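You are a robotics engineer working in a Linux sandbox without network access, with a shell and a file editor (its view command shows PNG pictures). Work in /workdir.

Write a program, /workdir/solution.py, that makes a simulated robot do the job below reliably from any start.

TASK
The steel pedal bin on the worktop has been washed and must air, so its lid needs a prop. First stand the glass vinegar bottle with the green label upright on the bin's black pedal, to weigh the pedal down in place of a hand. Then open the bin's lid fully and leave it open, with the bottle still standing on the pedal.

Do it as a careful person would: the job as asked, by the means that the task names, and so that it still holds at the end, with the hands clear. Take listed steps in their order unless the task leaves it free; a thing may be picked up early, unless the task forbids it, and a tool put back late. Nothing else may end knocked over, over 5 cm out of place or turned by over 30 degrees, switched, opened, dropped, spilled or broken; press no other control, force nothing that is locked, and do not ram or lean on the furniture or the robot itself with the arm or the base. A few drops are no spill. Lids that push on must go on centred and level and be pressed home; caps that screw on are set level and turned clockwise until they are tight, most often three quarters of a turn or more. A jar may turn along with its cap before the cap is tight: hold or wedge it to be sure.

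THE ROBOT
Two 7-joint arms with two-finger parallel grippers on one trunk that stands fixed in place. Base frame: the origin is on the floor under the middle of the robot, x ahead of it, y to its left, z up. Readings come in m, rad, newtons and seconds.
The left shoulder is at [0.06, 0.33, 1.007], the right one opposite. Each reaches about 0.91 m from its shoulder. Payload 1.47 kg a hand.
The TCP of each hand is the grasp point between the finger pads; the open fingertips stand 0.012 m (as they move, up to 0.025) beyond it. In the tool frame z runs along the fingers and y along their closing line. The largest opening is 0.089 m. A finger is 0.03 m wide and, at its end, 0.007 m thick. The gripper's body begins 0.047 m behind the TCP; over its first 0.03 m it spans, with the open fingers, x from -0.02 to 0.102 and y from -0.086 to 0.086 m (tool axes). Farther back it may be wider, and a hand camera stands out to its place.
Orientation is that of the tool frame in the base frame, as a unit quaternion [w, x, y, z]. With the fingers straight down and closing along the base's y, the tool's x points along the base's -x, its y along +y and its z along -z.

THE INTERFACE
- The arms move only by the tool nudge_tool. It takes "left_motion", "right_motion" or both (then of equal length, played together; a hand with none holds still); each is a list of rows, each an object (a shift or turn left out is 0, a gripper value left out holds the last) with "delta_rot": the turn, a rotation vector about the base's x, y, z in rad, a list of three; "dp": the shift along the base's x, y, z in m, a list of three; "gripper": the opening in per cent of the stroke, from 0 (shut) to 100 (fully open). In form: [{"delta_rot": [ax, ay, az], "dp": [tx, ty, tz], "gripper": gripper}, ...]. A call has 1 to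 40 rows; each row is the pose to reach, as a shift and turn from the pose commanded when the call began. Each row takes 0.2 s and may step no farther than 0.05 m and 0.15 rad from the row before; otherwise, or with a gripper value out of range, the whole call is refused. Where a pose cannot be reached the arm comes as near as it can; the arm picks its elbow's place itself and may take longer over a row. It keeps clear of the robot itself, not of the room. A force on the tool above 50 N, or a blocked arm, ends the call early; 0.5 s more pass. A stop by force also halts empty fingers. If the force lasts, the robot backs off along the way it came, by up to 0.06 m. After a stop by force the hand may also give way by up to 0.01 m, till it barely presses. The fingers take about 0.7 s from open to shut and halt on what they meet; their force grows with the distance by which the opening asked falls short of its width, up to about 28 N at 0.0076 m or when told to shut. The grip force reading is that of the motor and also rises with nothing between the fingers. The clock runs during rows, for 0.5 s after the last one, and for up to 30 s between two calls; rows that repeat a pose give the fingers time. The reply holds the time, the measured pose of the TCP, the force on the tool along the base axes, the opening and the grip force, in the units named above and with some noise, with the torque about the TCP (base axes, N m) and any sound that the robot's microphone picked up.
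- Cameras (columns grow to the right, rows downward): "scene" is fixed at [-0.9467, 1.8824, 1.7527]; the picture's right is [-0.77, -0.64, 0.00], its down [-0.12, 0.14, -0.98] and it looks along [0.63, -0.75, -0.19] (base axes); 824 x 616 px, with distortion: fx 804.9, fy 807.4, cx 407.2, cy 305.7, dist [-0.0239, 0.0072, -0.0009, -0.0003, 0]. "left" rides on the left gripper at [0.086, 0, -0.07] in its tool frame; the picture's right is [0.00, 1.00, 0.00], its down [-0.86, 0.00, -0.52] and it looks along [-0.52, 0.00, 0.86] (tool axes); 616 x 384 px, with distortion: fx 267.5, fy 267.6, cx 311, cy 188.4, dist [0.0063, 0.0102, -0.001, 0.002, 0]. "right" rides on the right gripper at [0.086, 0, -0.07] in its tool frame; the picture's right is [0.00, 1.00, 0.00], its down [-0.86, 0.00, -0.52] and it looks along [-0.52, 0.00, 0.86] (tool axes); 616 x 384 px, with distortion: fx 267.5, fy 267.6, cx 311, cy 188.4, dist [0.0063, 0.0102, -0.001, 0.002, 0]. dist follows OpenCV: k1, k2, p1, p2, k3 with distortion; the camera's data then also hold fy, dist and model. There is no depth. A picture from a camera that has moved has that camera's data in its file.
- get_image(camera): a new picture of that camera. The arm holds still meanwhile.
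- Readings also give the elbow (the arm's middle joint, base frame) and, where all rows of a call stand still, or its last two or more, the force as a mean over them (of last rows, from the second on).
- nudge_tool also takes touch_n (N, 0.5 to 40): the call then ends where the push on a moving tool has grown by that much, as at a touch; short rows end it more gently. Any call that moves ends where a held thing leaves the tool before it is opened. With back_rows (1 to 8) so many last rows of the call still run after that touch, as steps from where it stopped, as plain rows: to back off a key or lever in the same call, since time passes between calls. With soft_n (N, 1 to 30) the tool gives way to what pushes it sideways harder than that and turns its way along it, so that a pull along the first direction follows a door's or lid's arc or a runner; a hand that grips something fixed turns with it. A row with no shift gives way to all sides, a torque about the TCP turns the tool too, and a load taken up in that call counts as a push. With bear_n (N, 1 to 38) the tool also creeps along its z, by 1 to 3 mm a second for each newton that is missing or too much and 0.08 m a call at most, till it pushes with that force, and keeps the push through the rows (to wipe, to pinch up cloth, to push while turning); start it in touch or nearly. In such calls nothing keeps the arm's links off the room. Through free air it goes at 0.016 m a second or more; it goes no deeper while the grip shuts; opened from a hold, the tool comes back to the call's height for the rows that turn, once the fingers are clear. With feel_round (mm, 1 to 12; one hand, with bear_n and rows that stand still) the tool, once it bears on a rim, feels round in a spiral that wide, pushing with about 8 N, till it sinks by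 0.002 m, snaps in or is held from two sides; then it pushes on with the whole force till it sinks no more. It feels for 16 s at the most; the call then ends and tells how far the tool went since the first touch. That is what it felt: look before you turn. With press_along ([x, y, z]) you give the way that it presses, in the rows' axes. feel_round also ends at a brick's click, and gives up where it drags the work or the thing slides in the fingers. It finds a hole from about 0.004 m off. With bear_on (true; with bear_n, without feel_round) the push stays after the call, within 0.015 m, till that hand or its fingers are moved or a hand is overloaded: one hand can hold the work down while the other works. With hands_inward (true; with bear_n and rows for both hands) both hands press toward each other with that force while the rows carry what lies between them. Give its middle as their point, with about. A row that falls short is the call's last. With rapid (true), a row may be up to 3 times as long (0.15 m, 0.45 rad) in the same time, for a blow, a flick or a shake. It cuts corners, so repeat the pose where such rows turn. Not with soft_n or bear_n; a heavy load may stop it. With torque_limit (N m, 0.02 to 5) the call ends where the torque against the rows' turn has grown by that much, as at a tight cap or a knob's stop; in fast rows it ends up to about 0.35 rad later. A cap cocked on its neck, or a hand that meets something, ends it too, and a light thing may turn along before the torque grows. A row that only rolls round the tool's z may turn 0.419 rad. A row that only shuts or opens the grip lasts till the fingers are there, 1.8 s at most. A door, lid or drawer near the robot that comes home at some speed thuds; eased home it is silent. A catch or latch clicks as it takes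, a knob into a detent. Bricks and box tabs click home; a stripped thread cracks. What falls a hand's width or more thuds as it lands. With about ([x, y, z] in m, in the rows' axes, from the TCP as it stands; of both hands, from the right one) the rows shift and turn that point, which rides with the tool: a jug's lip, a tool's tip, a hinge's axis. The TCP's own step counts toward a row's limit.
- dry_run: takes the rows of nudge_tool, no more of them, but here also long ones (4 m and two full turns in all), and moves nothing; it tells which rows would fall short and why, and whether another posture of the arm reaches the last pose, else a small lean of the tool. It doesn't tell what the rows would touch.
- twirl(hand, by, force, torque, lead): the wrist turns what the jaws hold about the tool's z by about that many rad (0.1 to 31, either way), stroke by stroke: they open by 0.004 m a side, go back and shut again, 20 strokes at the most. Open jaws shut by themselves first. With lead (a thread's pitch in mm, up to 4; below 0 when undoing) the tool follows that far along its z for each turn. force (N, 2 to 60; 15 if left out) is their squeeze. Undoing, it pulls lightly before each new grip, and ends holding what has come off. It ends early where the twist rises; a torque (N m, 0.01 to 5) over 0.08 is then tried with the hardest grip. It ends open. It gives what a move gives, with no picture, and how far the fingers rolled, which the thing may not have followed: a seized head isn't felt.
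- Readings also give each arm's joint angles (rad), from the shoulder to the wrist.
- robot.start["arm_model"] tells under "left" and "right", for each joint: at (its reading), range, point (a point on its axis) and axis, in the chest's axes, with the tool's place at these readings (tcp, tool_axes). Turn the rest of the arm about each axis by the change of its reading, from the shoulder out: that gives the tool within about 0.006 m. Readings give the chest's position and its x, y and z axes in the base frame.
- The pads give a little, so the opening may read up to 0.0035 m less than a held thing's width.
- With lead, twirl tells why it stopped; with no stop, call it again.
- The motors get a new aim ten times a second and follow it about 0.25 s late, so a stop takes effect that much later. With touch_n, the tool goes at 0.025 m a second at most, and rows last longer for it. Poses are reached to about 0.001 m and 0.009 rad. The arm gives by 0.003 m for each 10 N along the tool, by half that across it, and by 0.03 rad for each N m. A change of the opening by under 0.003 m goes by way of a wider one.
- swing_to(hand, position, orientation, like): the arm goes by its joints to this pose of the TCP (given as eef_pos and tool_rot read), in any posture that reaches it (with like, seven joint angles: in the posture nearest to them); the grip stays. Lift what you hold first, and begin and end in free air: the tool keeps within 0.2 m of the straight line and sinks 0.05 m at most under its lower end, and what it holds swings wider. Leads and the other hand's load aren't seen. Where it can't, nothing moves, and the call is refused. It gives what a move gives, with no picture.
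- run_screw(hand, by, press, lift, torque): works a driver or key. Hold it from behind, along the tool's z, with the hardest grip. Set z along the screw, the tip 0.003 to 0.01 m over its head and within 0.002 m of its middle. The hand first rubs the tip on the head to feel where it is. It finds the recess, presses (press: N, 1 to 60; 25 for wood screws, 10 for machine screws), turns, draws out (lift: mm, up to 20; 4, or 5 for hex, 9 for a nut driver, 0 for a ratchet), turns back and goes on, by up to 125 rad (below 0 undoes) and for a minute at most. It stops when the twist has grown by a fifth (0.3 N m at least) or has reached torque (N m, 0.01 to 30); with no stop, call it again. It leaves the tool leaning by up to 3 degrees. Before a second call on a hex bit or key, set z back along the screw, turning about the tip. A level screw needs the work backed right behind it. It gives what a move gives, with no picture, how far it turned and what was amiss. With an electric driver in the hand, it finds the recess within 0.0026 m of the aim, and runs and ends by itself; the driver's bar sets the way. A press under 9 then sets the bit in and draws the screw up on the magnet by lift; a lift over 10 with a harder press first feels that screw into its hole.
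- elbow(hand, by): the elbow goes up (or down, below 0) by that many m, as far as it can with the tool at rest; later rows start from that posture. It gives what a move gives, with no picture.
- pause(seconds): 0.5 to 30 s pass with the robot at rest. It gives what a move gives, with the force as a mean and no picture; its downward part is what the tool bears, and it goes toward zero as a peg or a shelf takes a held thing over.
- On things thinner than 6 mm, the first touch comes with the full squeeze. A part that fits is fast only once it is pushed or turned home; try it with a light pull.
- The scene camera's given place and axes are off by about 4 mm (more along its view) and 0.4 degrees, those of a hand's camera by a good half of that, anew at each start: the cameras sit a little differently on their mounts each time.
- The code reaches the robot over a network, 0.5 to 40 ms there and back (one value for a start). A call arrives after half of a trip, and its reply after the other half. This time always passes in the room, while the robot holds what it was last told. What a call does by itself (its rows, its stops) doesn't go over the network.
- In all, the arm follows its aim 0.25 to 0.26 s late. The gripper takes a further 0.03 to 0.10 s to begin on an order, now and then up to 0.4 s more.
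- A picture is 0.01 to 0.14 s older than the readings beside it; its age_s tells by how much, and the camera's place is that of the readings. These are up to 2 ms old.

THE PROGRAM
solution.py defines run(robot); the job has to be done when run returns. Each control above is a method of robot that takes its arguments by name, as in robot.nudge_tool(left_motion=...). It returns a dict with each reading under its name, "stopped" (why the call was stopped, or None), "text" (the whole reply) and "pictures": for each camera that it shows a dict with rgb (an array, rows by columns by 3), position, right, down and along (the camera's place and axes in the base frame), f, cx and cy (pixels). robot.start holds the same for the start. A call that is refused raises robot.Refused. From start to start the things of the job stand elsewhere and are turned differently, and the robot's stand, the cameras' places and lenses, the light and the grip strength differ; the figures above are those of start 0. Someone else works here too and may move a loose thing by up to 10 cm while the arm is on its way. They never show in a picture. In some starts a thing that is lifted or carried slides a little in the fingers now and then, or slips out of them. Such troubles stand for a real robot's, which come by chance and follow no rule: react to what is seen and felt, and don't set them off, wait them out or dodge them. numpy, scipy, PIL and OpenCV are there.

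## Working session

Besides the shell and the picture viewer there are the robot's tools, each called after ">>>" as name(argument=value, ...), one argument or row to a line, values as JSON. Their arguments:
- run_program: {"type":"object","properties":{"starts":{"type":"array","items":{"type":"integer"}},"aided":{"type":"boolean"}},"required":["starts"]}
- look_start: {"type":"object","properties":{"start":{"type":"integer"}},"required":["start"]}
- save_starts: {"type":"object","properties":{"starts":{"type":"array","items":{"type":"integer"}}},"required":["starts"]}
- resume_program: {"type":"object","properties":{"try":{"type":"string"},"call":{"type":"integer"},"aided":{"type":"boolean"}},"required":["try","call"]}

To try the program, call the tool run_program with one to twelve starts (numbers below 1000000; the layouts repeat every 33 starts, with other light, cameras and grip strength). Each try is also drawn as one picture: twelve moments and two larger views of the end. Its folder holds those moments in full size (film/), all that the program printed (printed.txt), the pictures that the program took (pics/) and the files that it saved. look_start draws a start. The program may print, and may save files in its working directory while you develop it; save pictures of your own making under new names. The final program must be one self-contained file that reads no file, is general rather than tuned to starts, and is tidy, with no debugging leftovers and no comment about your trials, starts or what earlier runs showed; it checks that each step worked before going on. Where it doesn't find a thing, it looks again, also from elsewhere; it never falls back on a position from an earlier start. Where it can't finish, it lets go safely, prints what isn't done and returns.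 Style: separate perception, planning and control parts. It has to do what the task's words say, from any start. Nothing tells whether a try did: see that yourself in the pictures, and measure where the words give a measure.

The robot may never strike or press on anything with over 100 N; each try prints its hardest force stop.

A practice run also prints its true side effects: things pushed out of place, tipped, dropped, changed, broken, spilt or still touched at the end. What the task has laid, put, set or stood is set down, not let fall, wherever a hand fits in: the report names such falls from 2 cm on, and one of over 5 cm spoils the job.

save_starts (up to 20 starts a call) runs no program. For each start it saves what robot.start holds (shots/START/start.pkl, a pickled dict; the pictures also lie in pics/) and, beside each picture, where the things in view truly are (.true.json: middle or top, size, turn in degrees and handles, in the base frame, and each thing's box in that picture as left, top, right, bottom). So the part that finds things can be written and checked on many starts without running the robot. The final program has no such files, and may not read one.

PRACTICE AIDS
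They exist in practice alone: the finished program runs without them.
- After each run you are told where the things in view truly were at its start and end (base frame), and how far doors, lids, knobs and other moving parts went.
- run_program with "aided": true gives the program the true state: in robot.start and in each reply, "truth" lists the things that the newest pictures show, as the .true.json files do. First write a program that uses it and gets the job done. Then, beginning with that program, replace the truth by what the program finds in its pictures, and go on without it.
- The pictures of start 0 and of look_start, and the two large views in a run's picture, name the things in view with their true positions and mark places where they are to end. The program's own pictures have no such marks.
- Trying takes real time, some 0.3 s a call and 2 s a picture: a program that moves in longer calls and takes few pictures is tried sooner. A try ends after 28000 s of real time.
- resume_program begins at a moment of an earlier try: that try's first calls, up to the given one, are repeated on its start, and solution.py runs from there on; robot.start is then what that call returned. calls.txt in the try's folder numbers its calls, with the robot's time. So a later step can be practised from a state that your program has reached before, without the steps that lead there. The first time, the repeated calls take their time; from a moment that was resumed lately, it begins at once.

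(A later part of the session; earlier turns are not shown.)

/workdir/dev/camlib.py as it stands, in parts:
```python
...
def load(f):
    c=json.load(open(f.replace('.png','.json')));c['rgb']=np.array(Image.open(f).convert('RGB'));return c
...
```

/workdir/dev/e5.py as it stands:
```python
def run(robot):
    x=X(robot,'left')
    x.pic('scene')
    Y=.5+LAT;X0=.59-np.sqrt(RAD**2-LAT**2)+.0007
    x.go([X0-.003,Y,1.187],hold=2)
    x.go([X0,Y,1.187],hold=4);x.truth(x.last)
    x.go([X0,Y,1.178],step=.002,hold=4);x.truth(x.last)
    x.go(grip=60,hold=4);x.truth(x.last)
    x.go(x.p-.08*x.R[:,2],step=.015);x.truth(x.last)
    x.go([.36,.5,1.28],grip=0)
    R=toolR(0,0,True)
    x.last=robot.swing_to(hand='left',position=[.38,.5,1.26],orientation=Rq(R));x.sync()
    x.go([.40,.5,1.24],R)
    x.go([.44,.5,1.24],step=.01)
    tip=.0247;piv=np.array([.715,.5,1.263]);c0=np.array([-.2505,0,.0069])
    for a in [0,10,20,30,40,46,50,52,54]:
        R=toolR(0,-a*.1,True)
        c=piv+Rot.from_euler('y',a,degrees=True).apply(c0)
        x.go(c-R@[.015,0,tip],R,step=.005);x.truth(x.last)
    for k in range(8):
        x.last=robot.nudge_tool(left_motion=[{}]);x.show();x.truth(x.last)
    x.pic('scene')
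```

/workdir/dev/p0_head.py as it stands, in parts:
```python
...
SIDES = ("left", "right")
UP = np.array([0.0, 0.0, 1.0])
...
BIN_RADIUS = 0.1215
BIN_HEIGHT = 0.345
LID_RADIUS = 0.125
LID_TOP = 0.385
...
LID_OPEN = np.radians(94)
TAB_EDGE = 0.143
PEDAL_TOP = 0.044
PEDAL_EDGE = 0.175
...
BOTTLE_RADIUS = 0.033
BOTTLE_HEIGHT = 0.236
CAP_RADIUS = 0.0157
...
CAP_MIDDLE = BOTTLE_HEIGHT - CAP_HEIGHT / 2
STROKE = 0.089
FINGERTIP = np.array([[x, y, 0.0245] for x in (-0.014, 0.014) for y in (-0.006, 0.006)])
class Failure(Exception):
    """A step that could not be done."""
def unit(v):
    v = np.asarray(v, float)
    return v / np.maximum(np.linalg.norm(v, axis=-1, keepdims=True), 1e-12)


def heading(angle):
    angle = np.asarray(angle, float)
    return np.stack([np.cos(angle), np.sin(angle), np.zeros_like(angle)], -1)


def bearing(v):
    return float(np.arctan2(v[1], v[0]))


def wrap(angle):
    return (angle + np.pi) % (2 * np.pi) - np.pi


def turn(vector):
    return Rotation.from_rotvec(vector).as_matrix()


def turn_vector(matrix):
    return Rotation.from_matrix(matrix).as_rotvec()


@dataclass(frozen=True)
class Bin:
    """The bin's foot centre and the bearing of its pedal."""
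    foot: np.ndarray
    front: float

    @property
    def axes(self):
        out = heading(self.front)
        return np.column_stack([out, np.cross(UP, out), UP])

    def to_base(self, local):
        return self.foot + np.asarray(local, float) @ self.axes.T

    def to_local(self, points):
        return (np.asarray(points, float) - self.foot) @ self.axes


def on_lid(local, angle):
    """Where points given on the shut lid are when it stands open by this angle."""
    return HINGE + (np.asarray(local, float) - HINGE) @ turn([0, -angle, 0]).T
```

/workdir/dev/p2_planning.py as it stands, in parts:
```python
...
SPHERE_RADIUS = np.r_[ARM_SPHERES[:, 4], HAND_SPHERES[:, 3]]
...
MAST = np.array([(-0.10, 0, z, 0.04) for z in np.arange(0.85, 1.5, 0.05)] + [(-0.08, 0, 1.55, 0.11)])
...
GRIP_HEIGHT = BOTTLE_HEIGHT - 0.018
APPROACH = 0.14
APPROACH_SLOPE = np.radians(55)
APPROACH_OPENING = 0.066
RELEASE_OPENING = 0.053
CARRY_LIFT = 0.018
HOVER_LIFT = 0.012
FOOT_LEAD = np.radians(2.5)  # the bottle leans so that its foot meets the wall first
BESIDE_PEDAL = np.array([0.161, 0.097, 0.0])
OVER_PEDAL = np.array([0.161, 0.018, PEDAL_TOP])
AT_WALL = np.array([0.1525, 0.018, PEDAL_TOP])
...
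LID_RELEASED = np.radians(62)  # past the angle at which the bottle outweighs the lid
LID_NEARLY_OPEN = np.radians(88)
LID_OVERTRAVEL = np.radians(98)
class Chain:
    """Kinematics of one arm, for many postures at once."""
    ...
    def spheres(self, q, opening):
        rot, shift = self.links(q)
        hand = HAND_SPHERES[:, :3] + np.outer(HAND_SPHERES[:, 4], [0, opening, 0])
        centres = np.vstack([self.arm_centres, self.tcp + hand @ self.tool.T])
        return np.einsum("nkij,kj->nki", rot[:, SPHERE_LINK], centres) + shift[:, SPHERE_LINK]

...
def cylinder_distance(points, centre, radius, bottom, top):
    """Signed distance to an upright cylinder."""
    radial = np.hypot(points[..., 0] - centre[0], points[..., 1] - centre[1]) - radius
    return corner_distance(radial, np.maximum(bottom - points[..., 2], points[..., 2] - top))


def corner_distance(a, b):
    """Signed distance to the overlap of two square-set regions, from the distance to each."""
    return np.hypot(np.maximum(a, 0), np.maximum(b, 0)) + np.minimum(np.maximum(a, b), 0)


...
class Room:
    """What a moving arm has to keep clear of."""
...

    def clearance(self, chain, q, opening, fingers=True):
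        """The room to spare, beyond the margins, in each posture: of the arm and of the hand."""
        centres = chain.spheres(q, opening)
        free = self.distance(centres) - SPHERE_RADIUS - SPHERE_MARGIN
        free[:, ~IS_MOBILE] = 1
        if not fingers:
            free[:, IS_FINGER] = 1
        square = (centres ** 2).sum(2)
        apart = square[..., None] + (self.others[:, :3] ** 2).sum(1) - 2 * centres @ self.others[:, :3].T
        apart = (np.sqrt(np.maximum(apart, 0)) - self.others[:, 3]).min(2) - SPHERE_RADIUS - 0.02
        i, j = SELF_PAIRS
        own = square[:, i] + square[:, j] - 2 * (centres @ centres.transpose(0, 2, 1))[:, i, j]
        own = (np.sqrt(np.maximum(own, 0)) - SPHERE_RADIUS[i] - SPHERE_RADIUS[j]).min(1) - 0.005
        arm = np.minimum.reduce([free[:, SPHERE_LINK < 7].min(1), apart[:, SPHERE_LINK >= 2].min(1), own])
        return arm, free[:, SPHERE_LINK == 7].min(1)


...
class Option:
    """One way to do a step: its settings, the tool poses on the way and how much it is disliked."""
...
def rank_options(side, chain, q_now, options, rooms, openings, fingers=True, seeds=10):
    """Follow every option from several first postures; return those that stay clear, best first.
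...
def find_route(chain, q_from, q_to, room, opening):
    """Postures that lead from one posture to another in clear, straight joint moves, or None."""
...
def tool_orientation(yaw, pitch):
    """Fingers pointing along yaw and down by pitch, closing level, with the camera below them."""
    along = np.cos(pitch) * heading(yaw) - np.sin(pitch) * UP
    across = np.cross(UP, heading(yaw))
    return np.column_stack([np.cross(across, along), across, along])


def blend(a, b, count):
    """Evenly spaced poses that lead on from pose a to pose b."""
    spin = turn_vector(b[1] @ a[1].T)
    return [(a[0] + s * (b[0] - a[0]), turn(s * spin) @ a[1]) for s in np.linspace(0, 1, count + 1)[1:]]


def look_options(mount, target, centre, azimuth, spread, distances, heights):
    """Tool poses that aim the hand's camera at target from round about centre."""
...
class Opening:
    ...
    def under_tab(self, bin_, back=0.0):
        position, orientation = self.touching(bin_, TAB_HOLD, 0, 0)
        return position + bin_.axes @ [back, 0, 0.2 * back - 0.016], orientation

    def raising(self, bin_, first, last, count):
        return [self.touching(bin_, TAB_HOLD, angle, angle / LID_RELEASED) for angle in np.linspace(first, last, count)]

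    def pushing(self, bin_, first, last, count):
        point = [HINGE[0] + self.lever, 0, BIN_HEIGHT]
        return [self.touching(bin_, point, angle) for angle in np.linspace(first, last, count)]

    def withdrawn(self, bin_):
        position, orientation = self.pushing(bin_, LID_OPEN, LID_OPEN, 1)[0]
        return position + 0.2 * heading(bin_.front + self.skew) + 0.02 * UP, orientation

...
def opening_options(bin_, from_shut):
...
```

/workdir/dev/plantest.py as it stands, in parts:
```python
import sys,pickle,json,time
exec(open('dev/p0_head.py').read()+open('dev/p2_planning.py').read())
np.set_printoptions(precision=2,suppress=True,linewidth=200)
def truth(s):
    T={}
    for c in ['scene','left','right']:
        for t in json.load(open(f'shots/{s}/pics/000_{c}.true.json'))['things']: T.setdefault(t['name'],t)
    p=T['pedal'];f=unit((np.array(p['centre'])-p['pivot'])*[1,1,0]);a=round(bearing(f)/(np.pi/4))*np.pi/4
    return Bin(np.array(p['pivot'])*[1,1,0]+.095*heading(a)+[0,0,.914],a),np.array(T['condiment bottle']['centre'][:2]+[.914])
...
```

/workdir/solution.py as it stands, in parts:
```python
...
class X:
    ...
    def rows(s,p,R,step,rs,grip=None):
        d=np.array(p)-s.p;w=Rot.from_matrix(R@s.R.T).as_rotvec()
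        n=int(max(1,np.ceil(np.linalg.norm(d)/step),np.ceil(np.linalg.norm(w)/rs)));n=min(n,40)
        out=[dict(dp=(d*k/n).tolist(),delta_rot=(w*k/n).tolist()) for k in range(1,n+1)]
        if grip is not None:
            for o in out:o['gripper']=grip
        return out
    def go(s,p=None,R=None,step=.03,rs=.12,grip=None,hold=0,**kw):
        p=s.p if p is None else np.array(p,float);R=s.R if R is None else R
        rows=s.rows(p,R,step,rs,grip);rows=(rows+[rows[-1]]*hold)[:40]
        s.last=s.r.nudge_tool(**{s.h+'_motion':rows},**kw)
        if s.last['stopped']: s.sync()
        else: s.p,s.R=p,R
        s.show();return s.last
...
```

View /workdir/start0/pics/000_scene.png

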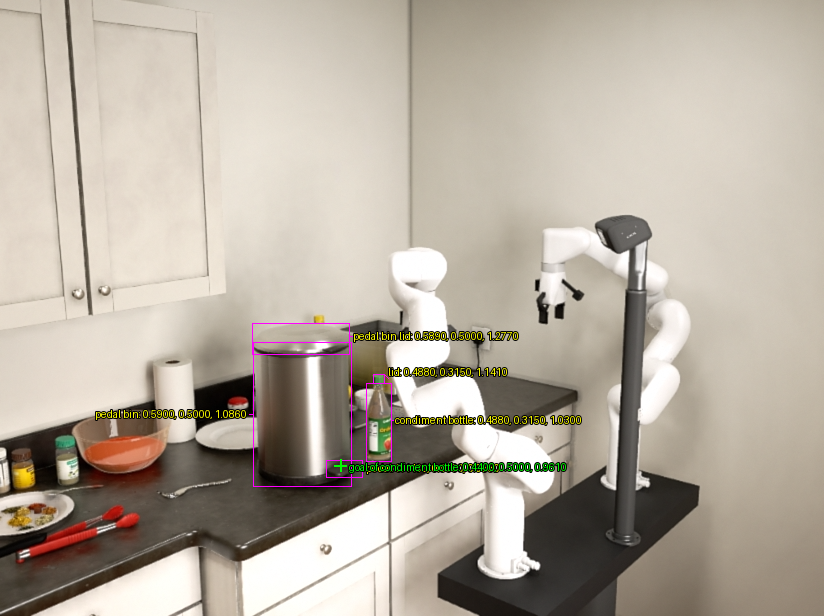

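```bash
cd /workdir; cat > /tmp/a.py <<'E'
import sys
sys.argv=['x']
exec(open('dev/plantest.py').read().split("if __name__")[0])
for s in range(33):
    st=pickle.load(open(f'shots/{s}/start.pkl','rb'));B,foot=truth(s)
    ch={h:Chain(h,st) for h in SIDES}
    if s==0: print(ch['left'].low,ch['left'].high, st.keys())
    o=[]
    for h,ot in(SIDES,SIDES[::-1]):
        oth=np.vstack([MAST,np.c_[ch[ot].spheres(ch[ot].at[None],STROKE)[0],SPHERE_RADIUS]])
        a=Room(B,oth,True,foot,(-.85,.85)).clearance(ch[h],ch[h].at[None],STROKE)
        b=Room(B,oth,False,foot,(-.85,.85)).clearance(ch[h],ch[h].at[None],STROKE)
        o+=[np.array(st[h+'_eef_pos']),B.to_local(ch[h].shoulder)[:2],np.r_[a[0],a[1],b[0],b[1]]]
    print(s,B.foot[:2],round(np.degrees(B.front)),B.to_local(foot)[:2],*o)
E
python3 /tmp/a.py; sed -n 1,30p runs/008_start0/printed.txt
```

```text
[-3.05 -2.02 -3.05  0.55 -3.05 -1.66 -3.05] [3.05 2.06 3.05 3.16 3.05 3.11 3.05] dict_keys(['stopped', 'text', 'time_s', 'left_eef_pos', 'left_tool_rot', 'left_contact_force', 'left_wrist_torque', 'left_gripper_width', 'left_finger_force', 'left_joint angles', 'left_elbow', 'right_eef_pos', 'right_tool_rot', 'right_contact_force', 'right_wrist_torque', 'right_gripper_width', 'right_finger_force', 'right_joint angles', 'right_elbow', 'chest position', 'chest axes', 'pictures', 'arm_model'])
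0 [0.59 0.5 ] 180 [0.1  0.18] [0.33 0.33 1.23] [0.53 0.17] [ 0.12  0.12 -0.08  0.06] [ 0.33 -0.33  1.23] [0.53 0.83] [-0.26 -0.07 -0.05  0.06]
1 [ 0.44 -0.75] 180 [0.15 0.36] [0.33 0.33 1.23] [ 0.38 -1.08] [-0.54 -0.32 -0.08  0.06] [ 0.07 -0.73  1.23] [ 0.38 -0.42] [ 0.16  0.19 -0.    0.06]
2 [ 0.45 -0.74] 90 [0.16 0.42] [0.33 0.33 1.23] [1.07 0.39] [ 0.12  0.33 -0.08  0.06] [ 0.07 -0.73  1.23] [0.41 0.39] [ 0.14  0.1  -0.    0.06]
3 [0.63 0.49] -135 [0.06 0.33] [0.33 0.33 1.23] [ 0.51 -0.29] [ 0.12  0.16 -0.09  0.06] [ 0.33 -0.33  1.23] [0.98 0.18] [ 0.12  0.33 -0.06  0.06]
4 [0.49 0.56] -135 [0.07 0.37] [0.33 0.33 1.23] [ 0.46 -0.14] [ 0.1   0.06 -0.09  0.04] [ 0.33 -0.33  1.23] [0.93 0.33] [ 0.12  0.26 -0.06  0.06]
5 [0.63 0.49] -135 [0.1  0.39] [0.33 0.33 1.23] [ 0.51 -0.29] [ 0.12  0.16 -0.09  0.06] [ 0.33 -0.33  1.23] [0.98 0.18] [ 0.12  0.33 -0.06  0.06]
6 [0.4  0.69] -90 [0.18 0.39] [0.33 0.33 1.23] [ 0.36 -0.34] [ 0.06  0.13 -0.08  0.06] [ 0.33 -0.33  1.23] [ 1.02 -0.34] [ 0.12  0.33 -0.05  0.06]
7 [0.63 0.2 ] -135 [0.13 0.41] [0.33 0.33 1.23] [ 0.31 -0.49] [ 0.08  0.16 -0.09  0.06] [ 0.33 -0.33  1.23] [ 0.78 -0.02] [ 0.12  0.33 -0.06  0.06]
8 [0.56 0.49] -135 [0.12 0.35] [0.33 0.33 1.23] [ 0.46 -0.24] [ 0.11  0.09 -0.09  0.06] [ 0.33 -0.33  1.23] [0.93 0.23] [ 0.12  0.33 -0.06  0.06]
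9 [0.56 0.63] -135 [0.06 0.2 ] [0.33 0.33 1.23] [ 0.56 -0.14] [ 0.12  0.16 -0.09  0.06] [ 0.33 -0.33  1.23] [1.03 0.33] [ 0.12  0.26 -0.06  0.06]
10 [ 0.56 -0.56] 135 [0.02 0.38] [0.33 0.33 1.23] [ 0.98 -0.28] [ 0.12  0.31 -0.09  0.06] [ 0.33 -0.33  1.23] [0.51 0.19] [ 0.12  0.11 -0.06  0.06]
11 [0.05 0.84] -90 [0.03 0.21] [0.07 0.62 1.33] [0.51 0.01] [ 0.1   0.04 -0.    0.01] [ 0.33 -0.33  1.23] [1.17 0.01] [ 0.12  0.33 -0.05  0.06]
12 [ 0.59 -0.3 ] 180 [0.06 0.45] [0.33 0.33 1.23] [ 0.53 -0.63] [-0.09  0.13 -0.08  0.06] [ 0.33 -0.33  1.23] [0.53 0.03] [ 0.11  0.09 -0.05  0.06]
13 [ 0.63 -0.49] 135 [0.04 0.3 ] [0.33 0.33 1.23] [ 0.98 -0.18] [ 0.12  0.33 -0.09  0.06] [ 0.33 -0.33  1.23] [0.51 0.29] [ 0.12  0.16 -0.06  0.06]
14 [0.56 0.49] -135 [0.11 0.45] [0.33 0.33 1.23] [ 0.46 -0.24] [ 0.11  0.09 -0.09  0.06] [ 0.33 -0.33  1.23] [0.93 0.23] [ 0.12  0.33 -0.06  0.06]
15 [0.56 0.56] -135 [0.05 0.31] [0.33 0.33 1.23] [ 0.51 -0.19] [ 0.12  0.11 -0.09  0.06] [ 0.33 -0.33  1.23] [0.98 0.28] [ 0.12  0.31 -0.06  0.06]
16 [ 0.56 -0.49] 135 [0.02 0.2 ] [0.33 0.33 1.23] [ 0.93 -0.23] [ 0.12  0.33 -0.09  0.06] [ 0.33 -0.33  1.23] [0.46 0.24] [ 0.12  0.09 -0.06  0.06]
17 [0.49 0.63] -135 [0.02 0.23] [0.33 0.33 1.23] [ 0.51 -0.09] [ 0.1   0.11 -0.09  0.06] [ 0.33 -0.33  1.23] [0.98 0.38] [ 0.12  0.21 -0.06  0.06]
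18 [0.63 0.49] -135 [0.03 0.34] [0.33 0.33 1.23] [ 0.51 -0.29] [ 0.12  0.16 -0.09  0.06] [ 0.33 -0.33  1.23] [0.98 0.18] [ 0.12  0.33 -0.06  0.06]
19 [0.56 0.49] -135 [0.09 0.22] [0.33 0.33 1.23] [ 0.46 -0.24] [ 0.11  0.09 -0.09  0.06] [ 0.33 -0.33  1.23] [0.93 0.23] [ 0.12  0.33 -0.06  0.06]
20 [0.56 0.63] -135 [0.02 0.38] [0.33 0.33 1.23] [ 0.56 -0.14] [ 0.12  0.16 -0.09  0.06] [ 0.33 -0.33  1.23] [1.03 0.33] [ 0.12  0.26 -0.06  0.06]
21 [0.63 0.49] -135 [0.05 0.36] [0.33 0.33 1.23] [ 0.51 -0.29] [ 0.12  0.16 -0.09  0.06] [ 0.33 -0.33  1.23] [0.98 0.18] [ 0.12  0.33 -0.06  0.06]
22 [0.49 0.63] -135 [0.03 0.18] [0.19 0.71 1.23] [ 0.51 -0.09] [ 0.15  0.15 -0.    0.06] [ 0.33 -0.33  1.23] [0.98 0.38] [ 0.12  0.21 -0.06  0.06]
23 [0.39 0.6 ] 180 [0.03 0.41] [0.33 0.33 1.23] [0.33 0.27] [-0.    0.06 -0.08  0.03] [ 0.33 -0.33  1.23] [0.33 0.93] [-0.17 -0.17 -0.04  0.06]
24 [0.05 0.84] -90 [0.17 0.39] [0.33 0.33 1.23] [0.51 0.01] [ 0.08  0.28 -0.08  0.06] [ 0.33 -0.33  1.23] [1.17 0.01] [ 0.12  0.33 -0.05  0.06]
25 [0.59 0.17] -135 [0.06 0.36] [0.33 0.33 1.23] [ 0.26 -0.49] [ 0.08  0.13 -0.09  0.06] [ 0.33 -0.33  1.23] [ 0.73 -0.02] [ 0.12  0.33 -0.06  0.06]
26 [ 0.63 -0.49] 135 [0.17 0.44] [0.33 0.33 1.23] [ 0.98 -0.18] [ 0.12  0.33 -0.09  0.06] [ 0.33 -0.33  1.23] [0.51 0.29] [ 0.11  0.16 -0.06  0.06]
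27 [ 0.49 -0.63] 135 [0.03 0.22] [0.33 0.33 1.23] [ 0.98 -0.38] [ 0.12  0.21 -0.09  0.06] [ 0.33 -0.33  1.23] [0.51 0.09] [ 0.12  0.11 -0.06  0.06]
28 [0.   0.79] -90 [0.05 0.27] [0.33 0.33 1.23] [0.46 0.06] [ 0.05  0.28 -0.08  0.06] [ 0.33 -0.33  1.23] [1.12 0.06] [ 0.12  0.33 -0.05  0.06]
29 [0.56 0.56] -135 [0.13 0.3 ] [0.33 0.33 1.23] [ 0.51 -0.19] [ 0.12  0.11 -0.09  0.06] [ 0.33 -0.33  1.23] [0.98 0.28] [ 0.12  0.31 -0.06  0.06]
30 [0.63 0.2 ] -135 [0.11 0.39] [0.33 0.33 1.23] [ 0.31 -0.49] [ 0.08  0.16 -0.09  0.06] [ 0.33 -0.33  1.23] [ 0.78 -0.02] [ 0.12  0.33 -0.06  0.06]
31 [0.59 0.6 ] 180 [0.07 0.36] [0.33 0.33 1.23] [0.53 0.27] [ 0.12  0.17 -0.08  0.06] [ 0.33 -0.33  1.23] [0.53 0.93] [-0.17 -0.17 -0.04  0.06]
32 [ 0.56 -0.56] 135 [0.06 0.22] [0.33 0.33 1.23] [ 0.98 -0.28] [ 0.12  0.31 -0.09  0.06] [ 0.33 -0.33  1.23] [0.51 0.19] [ 0.12  0.11 -0.06  0.06]
lat 0
  d -3.0 base u 156.4 v -2.1 r 156.4 [0.03, 0.04, 0.0] [0.3, 1.1, -8.2] [0.43, 0.499, 1.08] 1
  d -2.0 base u 156.4 v -1.7 r 156.4 [0.03, 0.05, 0.02] [-0.9, 0.7, -8.1] [0.43, 0.499, 1.08] 1
  d -1.0 base u 155.6 v -1.4 r 155.6 [-0.03, 0.02, 0.0] [0.5, 0.5, -8.8] [0.431, 0.499, 1.08] 1
  d 0.0 base u 153.5 v -2.1 r 153.5 [-0.01, 0.02, -0.01] [0.5, 0.2, -8.5] [0.433, 0.498, 1.081] 1
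  d 1.0 base u 153.2 v -2.3 r 153.2 [0.0, 0.05, -0.05] [1.2, -0.4, -8.0] [0.433, 0.498, 1.08] 1
  d 2.0 base u 152.4 v -2.3 r 152.4 [0.09, 0.14, 0.02] [-0.1, 0.7, -8.3] [0.434, 0.497, 1.08] 1
  d 3.0 base u 151.7 v -2.0 r 151.7 [0.07, 0.1, -0.01] [0.1, -0.3, -8.2] [0.434, 0.496, 1.08] 1
  d 4.0 base u 150.9 v -3.0 r 150.9 [-0.01, 0.22, -0.01] [-1.3, 1.1, -8.8] [0.435, 0.496, 1.08] 1
lat 0.012
  d -3.0 base u 156.1 v 9.4 r 156.4 [0.01, 0.05, -0.02] [-0.6, 0.0, -9.0] [0.429, 0.509, 1.079] 1
  d -2.0 base u 155.2 v 9.5 r 155.5 [0.05, 0.04, -0.02] [-0.5, 0.7, -7.9] [0.43, 0.509, 1.08] 1
  d -1.0 base u 153.6 v 9.1 r 153.8 [0.02, 0.04, -0.01] [0.1, -0.1, -9.1] [0.431, 0.508, 1.079] 1
  d 0.0 base u 152.8 v 9.1 r 153.0 [0.04, 0.01, 0.04] [-0.2, 0.3, -8.0] [0.432, 0.508, 1.079] 1
  d 1.0 base u 151.9 v 9.4 r 152.2 [0.02, -0.01, -0.03] [-0.5, -0.3, -7.9] [0.433, 0.509, 1.08] 1
  d 2.0 base u 150.6 v 8.8 r 150.8 [0.02, 0.04, -0.01] [0.8, 0.5, -9.1] [0.434, 0.508, 1.08] 1
  d 3.0 base u 149.8 v 9.2 r 150.1 [0.04, 0.07, -0.03] [0.0, 0.0, -9.2] [0.435, 0.508, 1.08] 1
  d 4.0 base u 149.5 v 9.1 r 149.8 [0.0, 0.13, -0.02] [-0.5, -0.1, -8.3] [0.435, 0.508, 1.08] 1
  d 5.0 base u 148.1 v 10.0 r 148.4 [0.02, 0.25, -0.02] [-0.9, 0.3, -7.9] [0.436, 0.509, 1.08] 0
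lat 0.024
  d -3.0 base u 153.5 v 21.5 r 155.0 [0.04, 0.03, 0.0] [-0.2, 0.7, -8.2] [0.43, 0.522, 1.079] 1
  d -2.0 base u 152.8 v 21.6 r 154.3 [-0.02, -0.02, -0.02] [0.3, -0.3, -7.9] [0.431, 0.522, 1.08] 1
  d -1.0 base u 151.8 v 21.7 r 153.3 [0.0, 0.02, -0.01] [0.4, -0.5, -9.4] [0.432, 0.522, 1.08] 1
  d 0.0 base u 150.9 v 21.9 r 152.5 [0.0, 0.04, 0.03] [0.2, 0.2, -7.8] [0.433, 0.522, 1.08] 1
  d 1.0 base u 150.4 v 22.1 r 152.0 [-0.01, -0.01, 0.03] [-1.2, 0.5, -7.2] [0.433, 0.522, 1.08] 1
  d 2.0 base u 149.0 v 21.4 r 150.5 [0.02, 0.02, -0.03] [0.7, -0.5, -9.0] [0.435, 0.521, 1.08] 1
  d 3.0 base u 147.5 v 22.1 r 149.1 [-0.03, -0.02, -0.01] [0.5, 0.2, -9.6] [0.436, 0.522, 1.08] 1
  d 4.0 base u 148.5 v 24.2 r 150.5 [-0.02, 0.0, 0.0] [0.3, 0.7, -9.2] [0.436, 0.523, 1.08] 0
  d 5.0 base u 146.7 v 23.4 r 148.5 [0.03, -0.02, -0.02] [1.0, 0.5, -8.5] [0.438, 0.523, 1.08] 0
  d 6.0 base u 146.0 v 23.6 r 147.9 [0.01, 0.01, 0.0] [-0.6, 0.3, -8.5] [0.438, 0.523, 1.08] 0
```

```bash
cd /workdir; python3 - <<'E'
import re
p='dev/p2_planning.py';s=open(p).read()
old=s[s.index('@dataclass(frozen=True)\nclass Room:'):s.index('    def clearance(self, chain')]
new='''@dataclass(frozen=True)
class Room:
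    """What a moving arm has to keep clear of."""
    bin: Bin
    others: np.ndarray  # spheres of the mast and the other arm
    shoulder: np.ndarray
    surveyed: bool = True  # else anything as tall as the bottle may stand anywhere
    bottle: np.ndarray | None = None  # foot of the bottle, if it stands in the way
    lid: float | None = 0.0  # its angle; None while the hand moves it

    def distance(self, points):
        local = self.bin.to_local(points)
        out, side, up = local[..., 0], local[..., 1], local[..., 2]
        parts = [up + 0.04, cylinder_distance(local, (0, 0), LID_RADIUS, 0, BIN_HEIGHT)]
        if self.surveyed:
            parts += [corner_distance(out - 0.24, up - 0.07),  # the worktop and low things on it
                      out + 0.21,  # tall things and cupboards at its back
                      0.85 - np.abs(side)]
        else:
            reach = np.linalg.norm((points - self.shoulder)[..., :2], axis=-1)
            parts += [corner_distance(up - BOTTLE_HEIGHT, 0.3 - reach),
                      cylinder_distance(local, (0, 0), TAB_EDGE + 0.02, 0, LID_TOP)]
        if self.lid is not None:
            shut = on_lid(local, -self.lid)
            parts += [cylinder_distance(shut, (0, 0), LID_RADIUS, BIN_HEIGHT, LID_TOP),
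                      cylinder_distance(shut, (0.105, 0), 0.045, BIN_HEIGHT, BIN_HEIGHT + 0.012)]
        if self.bottle is not None:
            parts += [cylinder_distance(points - self.bottle, (0, 0), BOTTLE_RADIUS + 0.008, 0, 0.17),
                      cylinder_distance(points - self.bottle, (0, 0), CAP_RADIUS + 0.008, 0, BOTTLE_HEIGHT)]
        return np.minimum.reduce(parts)

'''
s=s.replace(old,new)
old=s[s.index('@dataclass(frozen=True)\nclass Carry:'):s.index('@dataclass(frozen=True)\nclass Opening:')]
new='''def on_pedal(bin_, foot):
    return bin_.to_local(foot)[2] > PEDAL_TOP / 2


@dataclass(frozen=True)
class Carry:
    """How the bottle is taken by its cap and where it is brought."""
    pitch: float
    pick_yaw: float
    swivel: float  # about the vertical, on the way
    flank: int  # from which side the pedal is reached
    to_pedal: bool  # else the bottle is set down beside the pedal, to be taken anew

    def grasp(self, foot, back=0.0):
        """The tool's pose on the cap of a standing bottle, or this far back along the approach."""
        return backed_off((foot + GRIP_HEIGHT * UP, tool_orientation(self.pick_yaw, self.pitch)), back)

    def holding(self, bin_, local, lift, lean=0.0):
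        """The tool's pose with the bottle's foot over this place."""
        tilt = turn(lean * bin_.axes[:, 1])
        foot = bin_.to_base(local * [1, self.flank, 1]) + (lift + BOTTLE_RADIUS * np.sin(lean)) * UP
        return foot + GRIP_HEIGHT * tilt @ UP, tilt @ tool_orientation(self.pick_yaw + self.swivel, self.pitch)

    def transfer(self, bin_, foot, count=12):
        """Poses that carry the lifted bottle round the bin to the side of the pedal."""
        if on_pedal(bin_, foot):
            return blend(self.grasp(foot + CARRY_LIFT * UP), self.holding(bin_, OVER_PEDAL, HOVER_LIFT), count)
        start = bin_.to_local(foot)[:2]
        goal = BESIDE_PEDAL[:2] * [1, self.flank]
        poses = []
        for s in np.linspace(0, 1, count + 1)[1:]:
            point = start + s * (goal - start)
            least = min(0.178, np.linalg.norm(start) + 0.1 * s)
            point = unit(point) * max(np.linalg.norm(point), least)
            poses.append((bin_.to_base([*point, CARRY_LIFT + GRIP_HEIGHT]),
                          tool_orientation(self.pick_yaw + s * self.swivel, self.pitch)))
        return poses

    def raised(self, bin_, foot):
        """The pose from which the bottle moves in over the pedal."""
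        place = OVER_PEDAL if on_pedal(bin_, foot) else BESIDE_PEDAL + PEDAL_TOP * UP
        return self.holding(bin_, place, HOVER_LIFT, FOOT_LEAD)

    def poses(self, bin_, foot):
        poses = [self.grasp(foot, back) for back in np.linspace(APPROACH, 0, 4)] + self.transfer(bin_, foot)
        if self.to_pedal:
            poses += [self.raised(bin_, foot), self.holding(bin_, OVER_PEDAL, HOVER_LIFT, FOOT_LEAD),
                      self.holding(bin_, AT_WALL, 0.004)]
        else:
            poses += [self.holding(bin_, BESIDE_PEDAL, 0)] * 3
        return poses + [backed_off(poses[-1], back) for back in np.linspace(0, RETREAT, 4)[1:]]


CARRY_OPENINGS = [APPROACH_OPENING] * 4 + [2 * CAP_RADIUS] * 14 + [RELEASE_OPENING] * 4


def backed_off(pose, back):
    """The pose this far back and up from a grasp."""
    position, orientation = pose
    retreat = np.sin(APPROACH_SLOPE) * UP - np.cos(APPROACH_SLOPE) * heading(bearing(orientation[:, 2]))
    return position + back * retreat, orientation


def carry_options(bin_, foot, shoulder, to_pedal):
    flank = 1 if bin_.to_local(foot)[1] >= 0 else -1
    options = []
    for pitch, swing, skew in product((50, 40, 58, 30), range(-75, 76, 15), (0, -15, 15, -30, 30, -45, 45)):
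        pick_yaw = bearing(foot - shoulder) + np.radians(swing)
        swivel = wrap(bin_.front + np.pi + np.radians(skew) - pick_yaw)
        carry = Carry(np.radians(pitch), pick_yaw, swivel, flank, to_pedal)
        cost = abs(pitch - 48) / 30 + (abs(skew) / 30) ** 2 * to_pedal + 0.2 * abs(swivel)
        options.append(Option(carry, carry.poses(bin_, foot), cost))
    return options


'''
s=s.replace(old,new)
s=s.replace("APPROACH = 0.14\n","APPROACH = 0.14\nRETREAT = 0.105\n").replace("HOVER_LIFT = 0.012","HOVER_LIFT = 0.015")
open(p,'w').write(s)
E
cat > dev/p3_control.py <<'E'


# ======================================================================================
# Control
# ======================================================================================

ROWS_PER_CALL = 37
WALL_TORQUE = 0.085  # N m at the wrist that tell that the bottle's foot has met the wall
LEAST_WEIGHT = 4.0  # N; a hand that bears less holds no bottle


class Lost(Exception):
    """The bottle has left the fingers."""


class Body:
    """The robot: its latest readings, its arms and its cameras."""

    def __init__(self, robot):
        self.robot, self.reading = robot, robot.start
        self.arms = {side: Arm(self, side) for side in SIDES}

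    def call(self, control, **arguments):
        """Run a control; return why it ended early, if it did."""
        self.reading = getattr(self.robot, control)(**arguments)
        return self.reading["stopped"]

    def view(self, camera, picture=None):
        picture = picture or self.robot.get_image(camera=camera)["pictures"][camera]
        return View(picture, np.vstack([MAST] + [arm.spheres() for arm in self.arms.values()]))

    def first_views(self):
        return [self.view(camera, picture) for camera, picture in self.robot.start["pictures"].items()]


class Arm:
    """Motions of one arm, given as poses in the base frame."""

    def __init__(self, body, side):
        self.body, self.side = body, side
        self.chain = Chain(side, body.reading)
        self.home = self.joints
        position, orientation = self.pose
        camera = body.reading["pictures"][side]
        self.mount = (camera["position"] - position) @ orientation, camera["along"] @ orientation

    def read(self, name):
        return np.array(self.body.reading[f"{self.side}_{name}"], float)

    @property
    def pose(self):
        return self.read("eef_pos"), Rotation.from_quat(np.roll(self.read("tool_rot"), -1)).as_matrix()

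    @property
    def joints(self):
        return self.read("joint angles")

    @property
    def width(self):
        return float(self.read("gripper_width"))

    @property
    def load(self):
        return -self.read("contact_force")[2]

    def spheres(self):
        return np.column_stack([self.chain.spheres(self.joints[None], self.width)[0], SPHERE_RADIUS])

    def look(self):
        return self.body.view(self.side)

    def nudge(self, rows, **limits):
        return self.body.call("nudge_tool", **{f"{self.side}_motion": rows}, **limits)

    def shift(self, offset, count=1, **limits):
        """Shift the tool from where it was last sent, and let it come to rest."""
        shares = list(np.linspace(0, 1, count + 1)[1:]) + [1, 1, 1]
        return self.nudge([{"dp": (share * offset).tolist()} for share in shares], **limits)

    def follow(self, poses, stride=0.02, spin=0.07, **limits):
        """Lead the tool through these poses; return why it stopped early, if it did."""
        path = [self.pose]
        for pose in poses:
            distance = np.linalg.norm(pose[0] - path[-1][0])
            angle = np.linalg.norm(turn_vector(pose[1] @ path[-1][1].T))
            path += blend(path[-1], pose, int(max(distance / stride, angle / spin)) + 1)
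        for first in range(0, len(path) - 1, ROWS_PER_CALL):
            origin, *part = path[first:first + ROWS_PER_CALL + 1]
            rows = [{"dp": (position - origin[0]).tolist(), "delta_rot": turn_vector(orientation @ origin[1].T).tolist()}
                    for position, orientation in part]
            stopped = self.nudge(rows + rows[-1:] * 3, **limits)
            if stopped:
                return stopped
        return None

    def reach(self, pose, tolerance=0.0015, **options):
        """Go to a pose and correct what is left; tell whether the tool got there."""
        for _ in range(3):
            if self.follow([pose], **options):
                return False
            if np.linalg.norm(self.pose[0] - pose[0]) < tolerance:
                break
        return np.linalg.norm(self.pose[0] - pose[0]) < 0.005

    def grip(self, opening):
        self.nudge([{"gripper": 100 * opening / STROKE}] * 6)

    def travel(self, posture, room):
        """Go to a posture by a clear route; tell whether the arm got there."""
        route = find_route(self.chain, self.joints, posture, room, self.width)
        if route is None:
            return False
        for goal in route:
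            start = self.joints
            for q in np.linspace(start, goal, int(np.abs(goal - start).max() / 0.6) + 2)[1:]:
                position, orientation, _ = self.chain.pose(q[None])
                quaternion = np.roll(Rotation.from_matrix(orientation[0]).as_quat(), 1)
                try:
                    stopped = self.body.call("swing_to", hand=self.side, position=position[0].tolist(),
                                             orientation=quaternion.tolist(), like=q.tolist())
                except self.body.robot.Refused:
                    return False
                if stopped or np.abs(self.joints - q).max() > 0.3:
                    return False
        return True


class Hold:
    """The bottle in a hand: where it hangs, and how it is set down."""

    def __init__(self, arm, cap):
        self.arm = arm
        position, orientation = arm.pose
        self.upright = UP @ orientation
        self.cap = (cap - position) @ orientation

    @property
    def foot(self):
        position, orientation = self.arm.pose
        return position + orientation @ (self.cap - CAP_MIDDLE * self.upright)

    def corrected(self, pose):
        """The tool's pose that puts the bottle where a grasp as planned would have it."""
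        position, orientation = pose
        return position - orientation @ (self.cap - (CAP_MIDDLE - GRIP_HEIGHT) * self.upright), orientation

    def require(self):
        if self.arm.width < 1.2 * CAP_RADIUS:
            raise Lost

    def check(self):
        """See that the bottle is still held and note how it has slid; return the view."""
        self.require()
        view = self.arm.look()
        position, orientation = self.arm.pose
        cap = fit_held_cap(view, position + orientation @ self.cap)
        if cap is not None:
            self.cap = (cap - position) @ orientation
        return view

    def carry(self, poses, **options):
        self.arm.follow([self.corrected(pose) for pose in poses], **options)
        self.require()

    def torque(self, axis, count):
        readings = []
        for _ in range(count):
            self.arm.body.call("pause", seconds=0.5)
            readings.append(self.arm.read("wrist_torque") @ axis)
        return np.mean(readings)

    def creep_to_wall(self, bin_):
        """Edge toward the bin until the bottle's foot is felt to meet it; tell whether it did."""
        out, side = bin_.axes.T[:2]
        free = self.torque(-side, 5)
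        while bin_.to_local(self.foot)[0] > AT_WALL[0] - 0.012:
            self.arm.shift(-0.001 * out)
            self.require()
            if (self.arm.read("wrist_torque") @ -side - free > 0.7 * WALL_TORQUE
                    and self.torque(-side, 2) - free > WALL_TORQUE):
                return True
        return False

    def lower(self):
        """Lower the bottle until what is under it bears its weight; tell whether it does."""
        for _ in range(4):
            if self.arm.shift(-0.018 * UP, 36, touch_n=3.0):
                break
        for _ in range(12):
            self.arm.body.call("pause", seconds=0.5)
            self.require()
            if abs(self.arm.load) < 2.0:
                return True
            self.arm.shift(-np.clip(0.00015 * self.arm.load, -0.001, 0.001) * UP)
        return self.arm.load < LEAST_WEIGHT

    def straighten(self, bin_):
        """Rock the leaning bottle nearly upright about the pedal's edge."""
        position, orientation = self.arm.pose
        axis = orientation @ self.upright
        rock = -0.75 * np.arcsin(axis @ bin_.axes[:, 0]) * bin_.axes[:, 1]
        edge = self.foot + (PEDAL_EDGE - AT_WALL[0]) * bin_.axes[:, 0]
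        self.arm.follow([(edge + turn(rock) @ (position - edge), turn(rock) @ orientation)], stride=0.001)


class Job:
    """The steps of the job, with their checks."""

    def __init__(self, robot):
        self.body = Body(robot)
        self.arms = self.body.arms
        self.bin = None
        self.bottle = None  # its foot, while it stands at a known place
        self.hold = None
        self.lid = 0.0
        self.weighted = False

    def room(self, arm, **changes):
        others = np.vstack([MAST] + [other.spheres() for other in self.arms.values() if other is not arm])
        room = Room(self.bin, others, arm.chain.shoulder, self.bottle is not None, self.bottle, self.lid)
        return replace(room, **changes)

    def nearest_arms(self, point):
        return sorted(self.arms.values(), key=lambda arm: np.linalg.norm(arm.chain.shoulder - point))

    def take_up(self, plans):
        """Go to the first posture of the best plan that an arm can get to; return that plan, or None."""
        for plan in sorted(plans, key=lambda plan: plan.cost)[:8]:
            arm = self.arms[plan.side]
            if arm.travel(plan.posture, self.room(arm)):
                return plan
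        return None

    def make_way(self, busy):
        """Send the arm that is not needed back to where it began."""
        for arm in self.arms.values():
            if arm is not busy and np.abs(arm.joints - arm.home).max() > 0.05:
                arm.travel(arm.home, self.room(arm))

    # ---------------------------------------------------------------------- looking

    def look_at(self, target, centre, azimuth, distances, heights, spread=0.5):
        """A hand's view of target from round about centre, or None if no hand gets there."""
        for arm in self.nearest_arms(centre + distances[0] * heading(azimuth)):
            options = look_options(arm.mount, target, centre, azimuth, spread, distances, heights)
            plans = rank_options(arm.side, arm.chain, arm.joints, options, [self.room(arm)], [arm.width])
            if self.take_up(plans):
                return arm.look()
        return None

    def find_bin_roughly(self):
        views = self.body.first_views()
        foot = find_bin(views)
        if foot is None:
            raise Failure("the bin was not found")
        self.bin = Bin(foot, bearing(self.nearest_arms(foot)[0].chain.shoulder - foot))
        return views

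    def survey_bin(self, views):
        """Find the bin's place and its pedal's bearing from close by."""
        for swing in (0, 0.7, -0.7):
            view = self.look_at(self.bin.to_base([0.1, 0, 0.17]), self.bin.foot, self.bin.front + swing,
                                (0.38, 0.44, 0.33), (0.45, 0.52, 0.6))
            if view is None:
                continue
            views.append(view)
            fitted = fit_bin(views, self.bin.foot)
            if fitted is not None:
                self.bin = fitted
                return
        raise Failure("the bin's pedal was not found")

    def find_bottle(self, views):
        """Look along the worktop on both sides of the bin until the bottle is seen."""
        self.bottle = None
        for side in (0.15, 0.4, -0.15, -0.4, 0.0):
            place = self.bin.to_base([0.08, side, 0])
            view = self.look_at(place + 0.14 * UP, place, self.bin.front, (0.3, 0.36, 0.24), (0.45, 0.52, 0.6))
            if view is None:
                continue
            views += [view]
            self.bin = fit_bin(views, self.bin.foot) or self.bin
            self.bottle = find_bottle(views, self.bin)
            if self.bottle is not None:
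                return
        raise Failure("the bottle was not found")

    # ---------------------------------------------------------------------- the bottle

    def plan_carry(self):
        for to_pedal in (True, False):
            plans = []
            for arm in self.arms.values():
                options = carry_options(self.bin, self.bottle, arm.chain.shoulder, to_pedal)
                rooms = [self.room(arm, bottle=None)] * len(CARRY_OPENINGS)
                plans += rank_options(arm.side, arm.chain, arm.joints, options, rooms, CARRY_OPENINGS)
            if plans:
                self.make_way(self.arms[min(plans, key=lambda plan: plan.cost).side])
                plan = self.take_up(plans)
                if plan:
                    return self.arms[plan.side], plan.settings
        raise Failure("no arm can bring the bottle to the pedal")

    def pick(self, arm, carry):
        """Close in on the cap, watching it, and take it; tell whether the bottle is held."""
        arm.grip(APPROACH_OPENING)
        planned = self.bottle
        for back in (0.07, 0.035, 0.0):
            cap = fit_cap(arm.look(), self.bottle + CAP_MIDDLE * UP)
            if cap is not None:
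                self.bottle = cap - CAP_MIDDLE * UP
            if cap is None or np.linalg.norm(self.bottle - planned) > 0.02:
                arm.follow([carry.grasp(planned, APPROACH)])
                return False
            arm.reach(carry.grasp(self.bottle, back), stride=0.012)
        arm.grip(0)
        if abs(arm.width - 2 * CAP_RADIUS) > 0.006:
            self.release(arm)
            return False
        self.hold = Hold(arm, self.bottle + CAP_MIDDLE * UP)
        self.hold.check()
        return True

    def release(self, arm):
        self.hold = None
        arm.grip(RELEASE_OPENING)
        arm.follow([backed_off(arm.pose, RETREAT)], stride=0.012)

    def bring(self, arm, carry):
        """Carry the held bottle to the pedal and stand it against the wall; tell whether that was felt."""
        hold, start = self.hold, self.bottle
        hold.carry([carry.grasp(start + CARRY_LIFT * UP)], stride=0.005)
        hold.check()
        hold.carry(carry.transfer(self.bin, start))
        hold.check()
        at_wall = False
        if carry.to_pedal:
            hold.carry([carry.raised(self.bin, start)], stride=0.012)
            hold.check()
            hold.carry([carry.holding(self.bin, OVER_PEDAL, HOVER_LIFT, FOOT_LEAD)], stride=0.012)
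            hold.check()
            at_wall = hold.creep_to_wall(self.bin)
        if not hold.lower():
            raise Failure("nothing was felt under the bottle")
        if carry.to_pedal:
            hold.straighten(self.bin)
        self.bottle = hold.foot
        self.release(arm)
        return at_wall

    def weigh_pedal(self):
        for _ in range(8):
            arm, carry = self.plan_carry()
            try:
                placed = self.pick(arm, carry) and self.bring(arm, carry)
            except Lost:
                placed = False
                self.release(arm)
            if placed and bottle_stands([arm.look()], self.bin):
                self.weighted = True
                return
            views = [self.body.view("scene")]
            self.bottle = None
            self.survey_bin(views)
            self.find_bottle(views)
        raise Failure("the bottle would not stand on the pedal")

    # ---------------------------------------------------------------------- the lid

    def plan_opening(self, from_shut):
        options = opening_options(self.bin, from_shut)
        count = len(options[0].poses)
        for _ in range(2):
            plans = []
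            for arm in self.arms.values():
                rooms = [self.room(arm, lid=None)] * count
                plans += rank_options(arm.side, arm.chain, arm.joints, options, rooms, [0] * count, fingers=False)
            if plans:
                arm = self.arms[min(plans, key=lambda plan: plan.cost).side]
                self.make_way(arm)
                arm.grip(0)
                plan = self.take_up([plan for plan in plans if plan.side == arm.side])
                if plan:
                    return arm, plan.settings
            self.make_way(None)
        raise Failure("no arm can reach the lid")

    def raise_lid(self, arm, opening):
        """Feel for the wall under the tab and raise the lid from there; tell whether that went freely."""
        arm.reach(opening.under_tab(self.bin, 0.004))
        if not arm.shift(-0.026 * self.bin.axes[:, 0], 36, touch_n=2.0):
            arm.follow([opening.under_tab(self.bin, 0.08)])
            return False
        position, orientation = arm.pose
        gap = np.linalg.norm(self.bin.to_local(position + FINGERTIP @ orientation.T)[:, :2], axis=1).min() - BIN_RADIUS
        self.bin = replace(self.bin, foot=self.bin.to_base([gap, 0, 0]))
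        arm.reach(opening.under_tab(self.bin), stride=0.005)
        if arm.follow(opening.raising(self.bin, 0, LID_RELEASED, 21), stride=0.005, touch_n=8.0):
            raise Failure("the lid did not rise freely")
        self.body.call("pause", seconds=1.5)
        return True

    def push_lid(self, arm, opening):
        """Push the raised lid on until its stop is felt, and draw the hand back."""
        arm.follow(opening.pushing(self.bin, LID_RELEASED - 0.05, LID_RELEASED - 0.05, 1), stride=0.012)
        if not arm.follow(opening.pushing(self.bin, LID_RELEASED, LID_NEARLY_OPEN, 7), stride=0.004, touch_n=3.0):
            arm.follow(opening.pushing(self.bin, LID_NEARLY_OPEN, LID_OVERTRAVEL, 2), stride=0.0007, touch_n=1.5)
        arm.follow([opening.withdrawn(self.bin)])

    def open_lid(self):
        for _ in range(3):
            from_shut = self.lid < LID_RELEASED
            arm, opening = self.plan_opening(from_shut)
            if not from_shut or self.raise_lid(arm, opening):
                self.push_lid(arm, opening)
                self.lid = LID_OPEN
            views = [arm.look(), self.body.view("scene")]
            view = self.look_at(self.bin.to_base([0.05, 0, 0.25]), self.bin.foot, self.bin.front,
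                                (0.42, 0.48, 0.36), (0.45, 0.52, 0.6))
            views += [view] if view else []
            self.lid = lid_angle(views, self.bin)
            self.weighted = bottle_stands(views, self.bin)
            if not self.weighted:
                raise Failure("the bottle is no longer seen on the pedal")
            if self.lid > LID_NEARLY_OPEN:
                return
        raise Failure("the lid would not stay fully open")

    # ---------------------------------------------------------------------- all of it

    def do(self):
        views = self.find_bin_roughly()
        self.survey_bin(views)
        self.find_bottle(views)
        self.weigh_pedal()
        self.open_lid()

    def let_go(self):
        if self.hold is not None:
            arm = self.hold.arm
            self.hold.lower()
            self.release(arm)


def run(robot):
    job = Job(robot)
    try:
        job.do()
        print("Done: the bottle stands on the pedal and the lid is fully open.")
    except (Failure, robot.Refused) as reason:
        job.let_go()
        missing = "the lid is not fully open" if job.weighted else "the bottle is not on the pedal under an open lid"
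        print(f"Not done: {missing} ({reason}).")
E
cat > dev/p1_truth.py <<'E'


TRUE={}
class View:
    def __init__(self,picture,spheres): self.picture=picture;self.spheres=spheres
def true_bin():
    p=TRUE['pedal'];f=unit((np.array(p['centre'])-p['pivot'])*[1,1,0]);a=bearing(f)
    a=bearing(np.cross(p['axis'],UP)*np.sign(np.cross(p['axis'],UP)@f))
    return Bin(np.array(p['pivot'])*[1,1,0]+.095*heading(a)+[0,0,.914],a)
def true_cap(): return np.array(TRUE['lid']['centre'])-[0,0,.002]
def find_bin(views): return true_bin().foot if 'pedal' in TRUE else np.array(TRUE['pedal bin lid']['centre'][:2]+[.914])
def fit_bin(views,foot): return true_bin() if 'pedal' in TRUE else None
def find_bottle(views,b): return true_cap()-CAP_MIDDLE*UP if 'lid' in TRUE else None
def fit_cap(view,guess): return true_cap()
def fit_held_cap(view,guess): return true_cap()
def bottle_stands(views,b):
    t=TRUE['condiment bottle'];return t['tilt']<10 and b.to_local(t['centre'])[2]>.12
def lid_angle(views,b): return np.radians(TRUE['pedal bin lid']['now'])
E
cat > dev/p9_log.py <<'E'


import json,sys,time,traceback,pickle
np.set_printoptions(precision=4,suppress=True,linewidth=200)
if 'TRUE' not in globals(): TRUE={}
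LOG=[];JOB=[]
def _note(r):
    for t in r.get('truth',[]) or []:
        if t['name']=='lid' and (abs(t['size'][0]-.032)>.002 or abs(t['size'][2]-.018)>.003): continue
        if t['name']=='condiment bottle' and abs(t['size'][2]-.233)>.003: continue
        TRUE[t['name']]=t
def _stack(): return '>'.join(f.name for f in traceback.extract_stack()[:-2] if f.name in STEPS)
STEPS={'find_bin_roughly','survey_bin','find_bottle','plan_carry','pick','release','bring','check','creep_to_wall','lower','straighten','plan_opening','raise_lid','push_lid','open_lid','weigh_pedal','make_way','travel','look_at','grip','carry','reach','torque','scan','let_go','inspect','set_down','regain','confirm'}
def _tb():
    p=TRUE['pedal'];f=unit((np.array(p['centre'])-p['pivot'])*[1,1,0])
    a=bearing(np.cross(p['axis'],UP)*np.sign(np.cross(p['axis'],UP)@f))
    return Bin(np.array(p['pivot'])*[1,1,0]+.095*heading(a)+[0,0,.914],a)
def _state():
    try:
        t=TRUE['condiment bottle'];B=_tb()
        return 'B %s tilt %s cap %s bin %s lid %s'%(B.to_local(t['centre']).round(4),t['tilt'],B.to_local(TRUE['lid']['centre']).round(4),B.foot[:2].round(3),TRUE['pedal bin lid']['now'])
    except Exception: return ''
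class Spy:
    def __init__(s,robot):
        s.r=robot;s.start=robot.start;s.Refused=robot.Refused;s.n=0;s.last=robot.start;_note(robot.start);s.f=open('log.txt','w')
        pickle.dump({k:v for k,v in robot.start.items() if k!='pictures'},open('start.pkl','wb'))
    def __getattr__(s,name):
        def f(**kw):
            s.n+=1;t0=time.process_time()
            try: r=getattr(s.r,name)(**kw)
            except s.Refused as e:
                print(s.n,name,'REFUSED',_stack(),e,file=s.f,flush=True);s.n-=1;raise
            _note(r)
            if name=='get_image':
                LOG.append(dict(n=s.n,camera=kw['camera'],step=_stack(),truth=r.get('truth'),known=dict(TRUE),reading={k:v for k,v in s.last.items() if k not in('pictures','truth','text','arm_model')}))
                json.dump(LOG,open('views.json','w'),default=lambda o:o.tolist())
                print(s.n,'IMG',kw['camera'],_stack(),_state(),file=s.f,flush=True)
            else:
                s.last=r
                h=kw.get('hand') or next((x for x in SIDES if x+'_motion' in kw),None) or getattr(s,'h','left');s.h=h
                print(s.n,'t%.0f'%r['time_s'],name[:5],h[0],_stack(),'p',r[h+'_eef_pos'],'F',r[h+'_contact_force'],'T',r[h+'_wrist_torque'],'w',r[h+'_gripper_width'],'q',np.round(r[h+'_joint angles'],2).tolist() if name=='swing_to' else '',_state(),('STOP '+r['stopped'][:90]) if r['stopped'] else '',file=s.f,flush=True)
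            return r
        return f
_run=run
def run(robot):
    global SPY
    SPY=Spy(robot)
    try: _run(SPY)
    finally: print(SPY.n,'calls; cpu %.0f'%time.process_time(),_state())
E
cat > dev/build.sh <<'E'
#!/bin/bash
cd /workdir
case $1 in
 truth) cat dev/p0_head.py dev/p1_truth.py dev/p2_planning.py dev/p3_control.py dev/p9_log.py > solution.py;;
 log) cat dev/p0_head.py dev/p1_perception.py dev/p2_planning.py dev/p3_control.py dev/p9_log.py > solution.py;;
 final) cat dev/p0_head.py dev/p1_perception.py dev/p2_planning.py dev/p3_control.py > solution.py;;
esac
python3 -c "import ast;ast.parse(open('solution.py').read())"
E
chmod +x dev/build.sh; dev/build.sh truth
```

```text
(no output)
```

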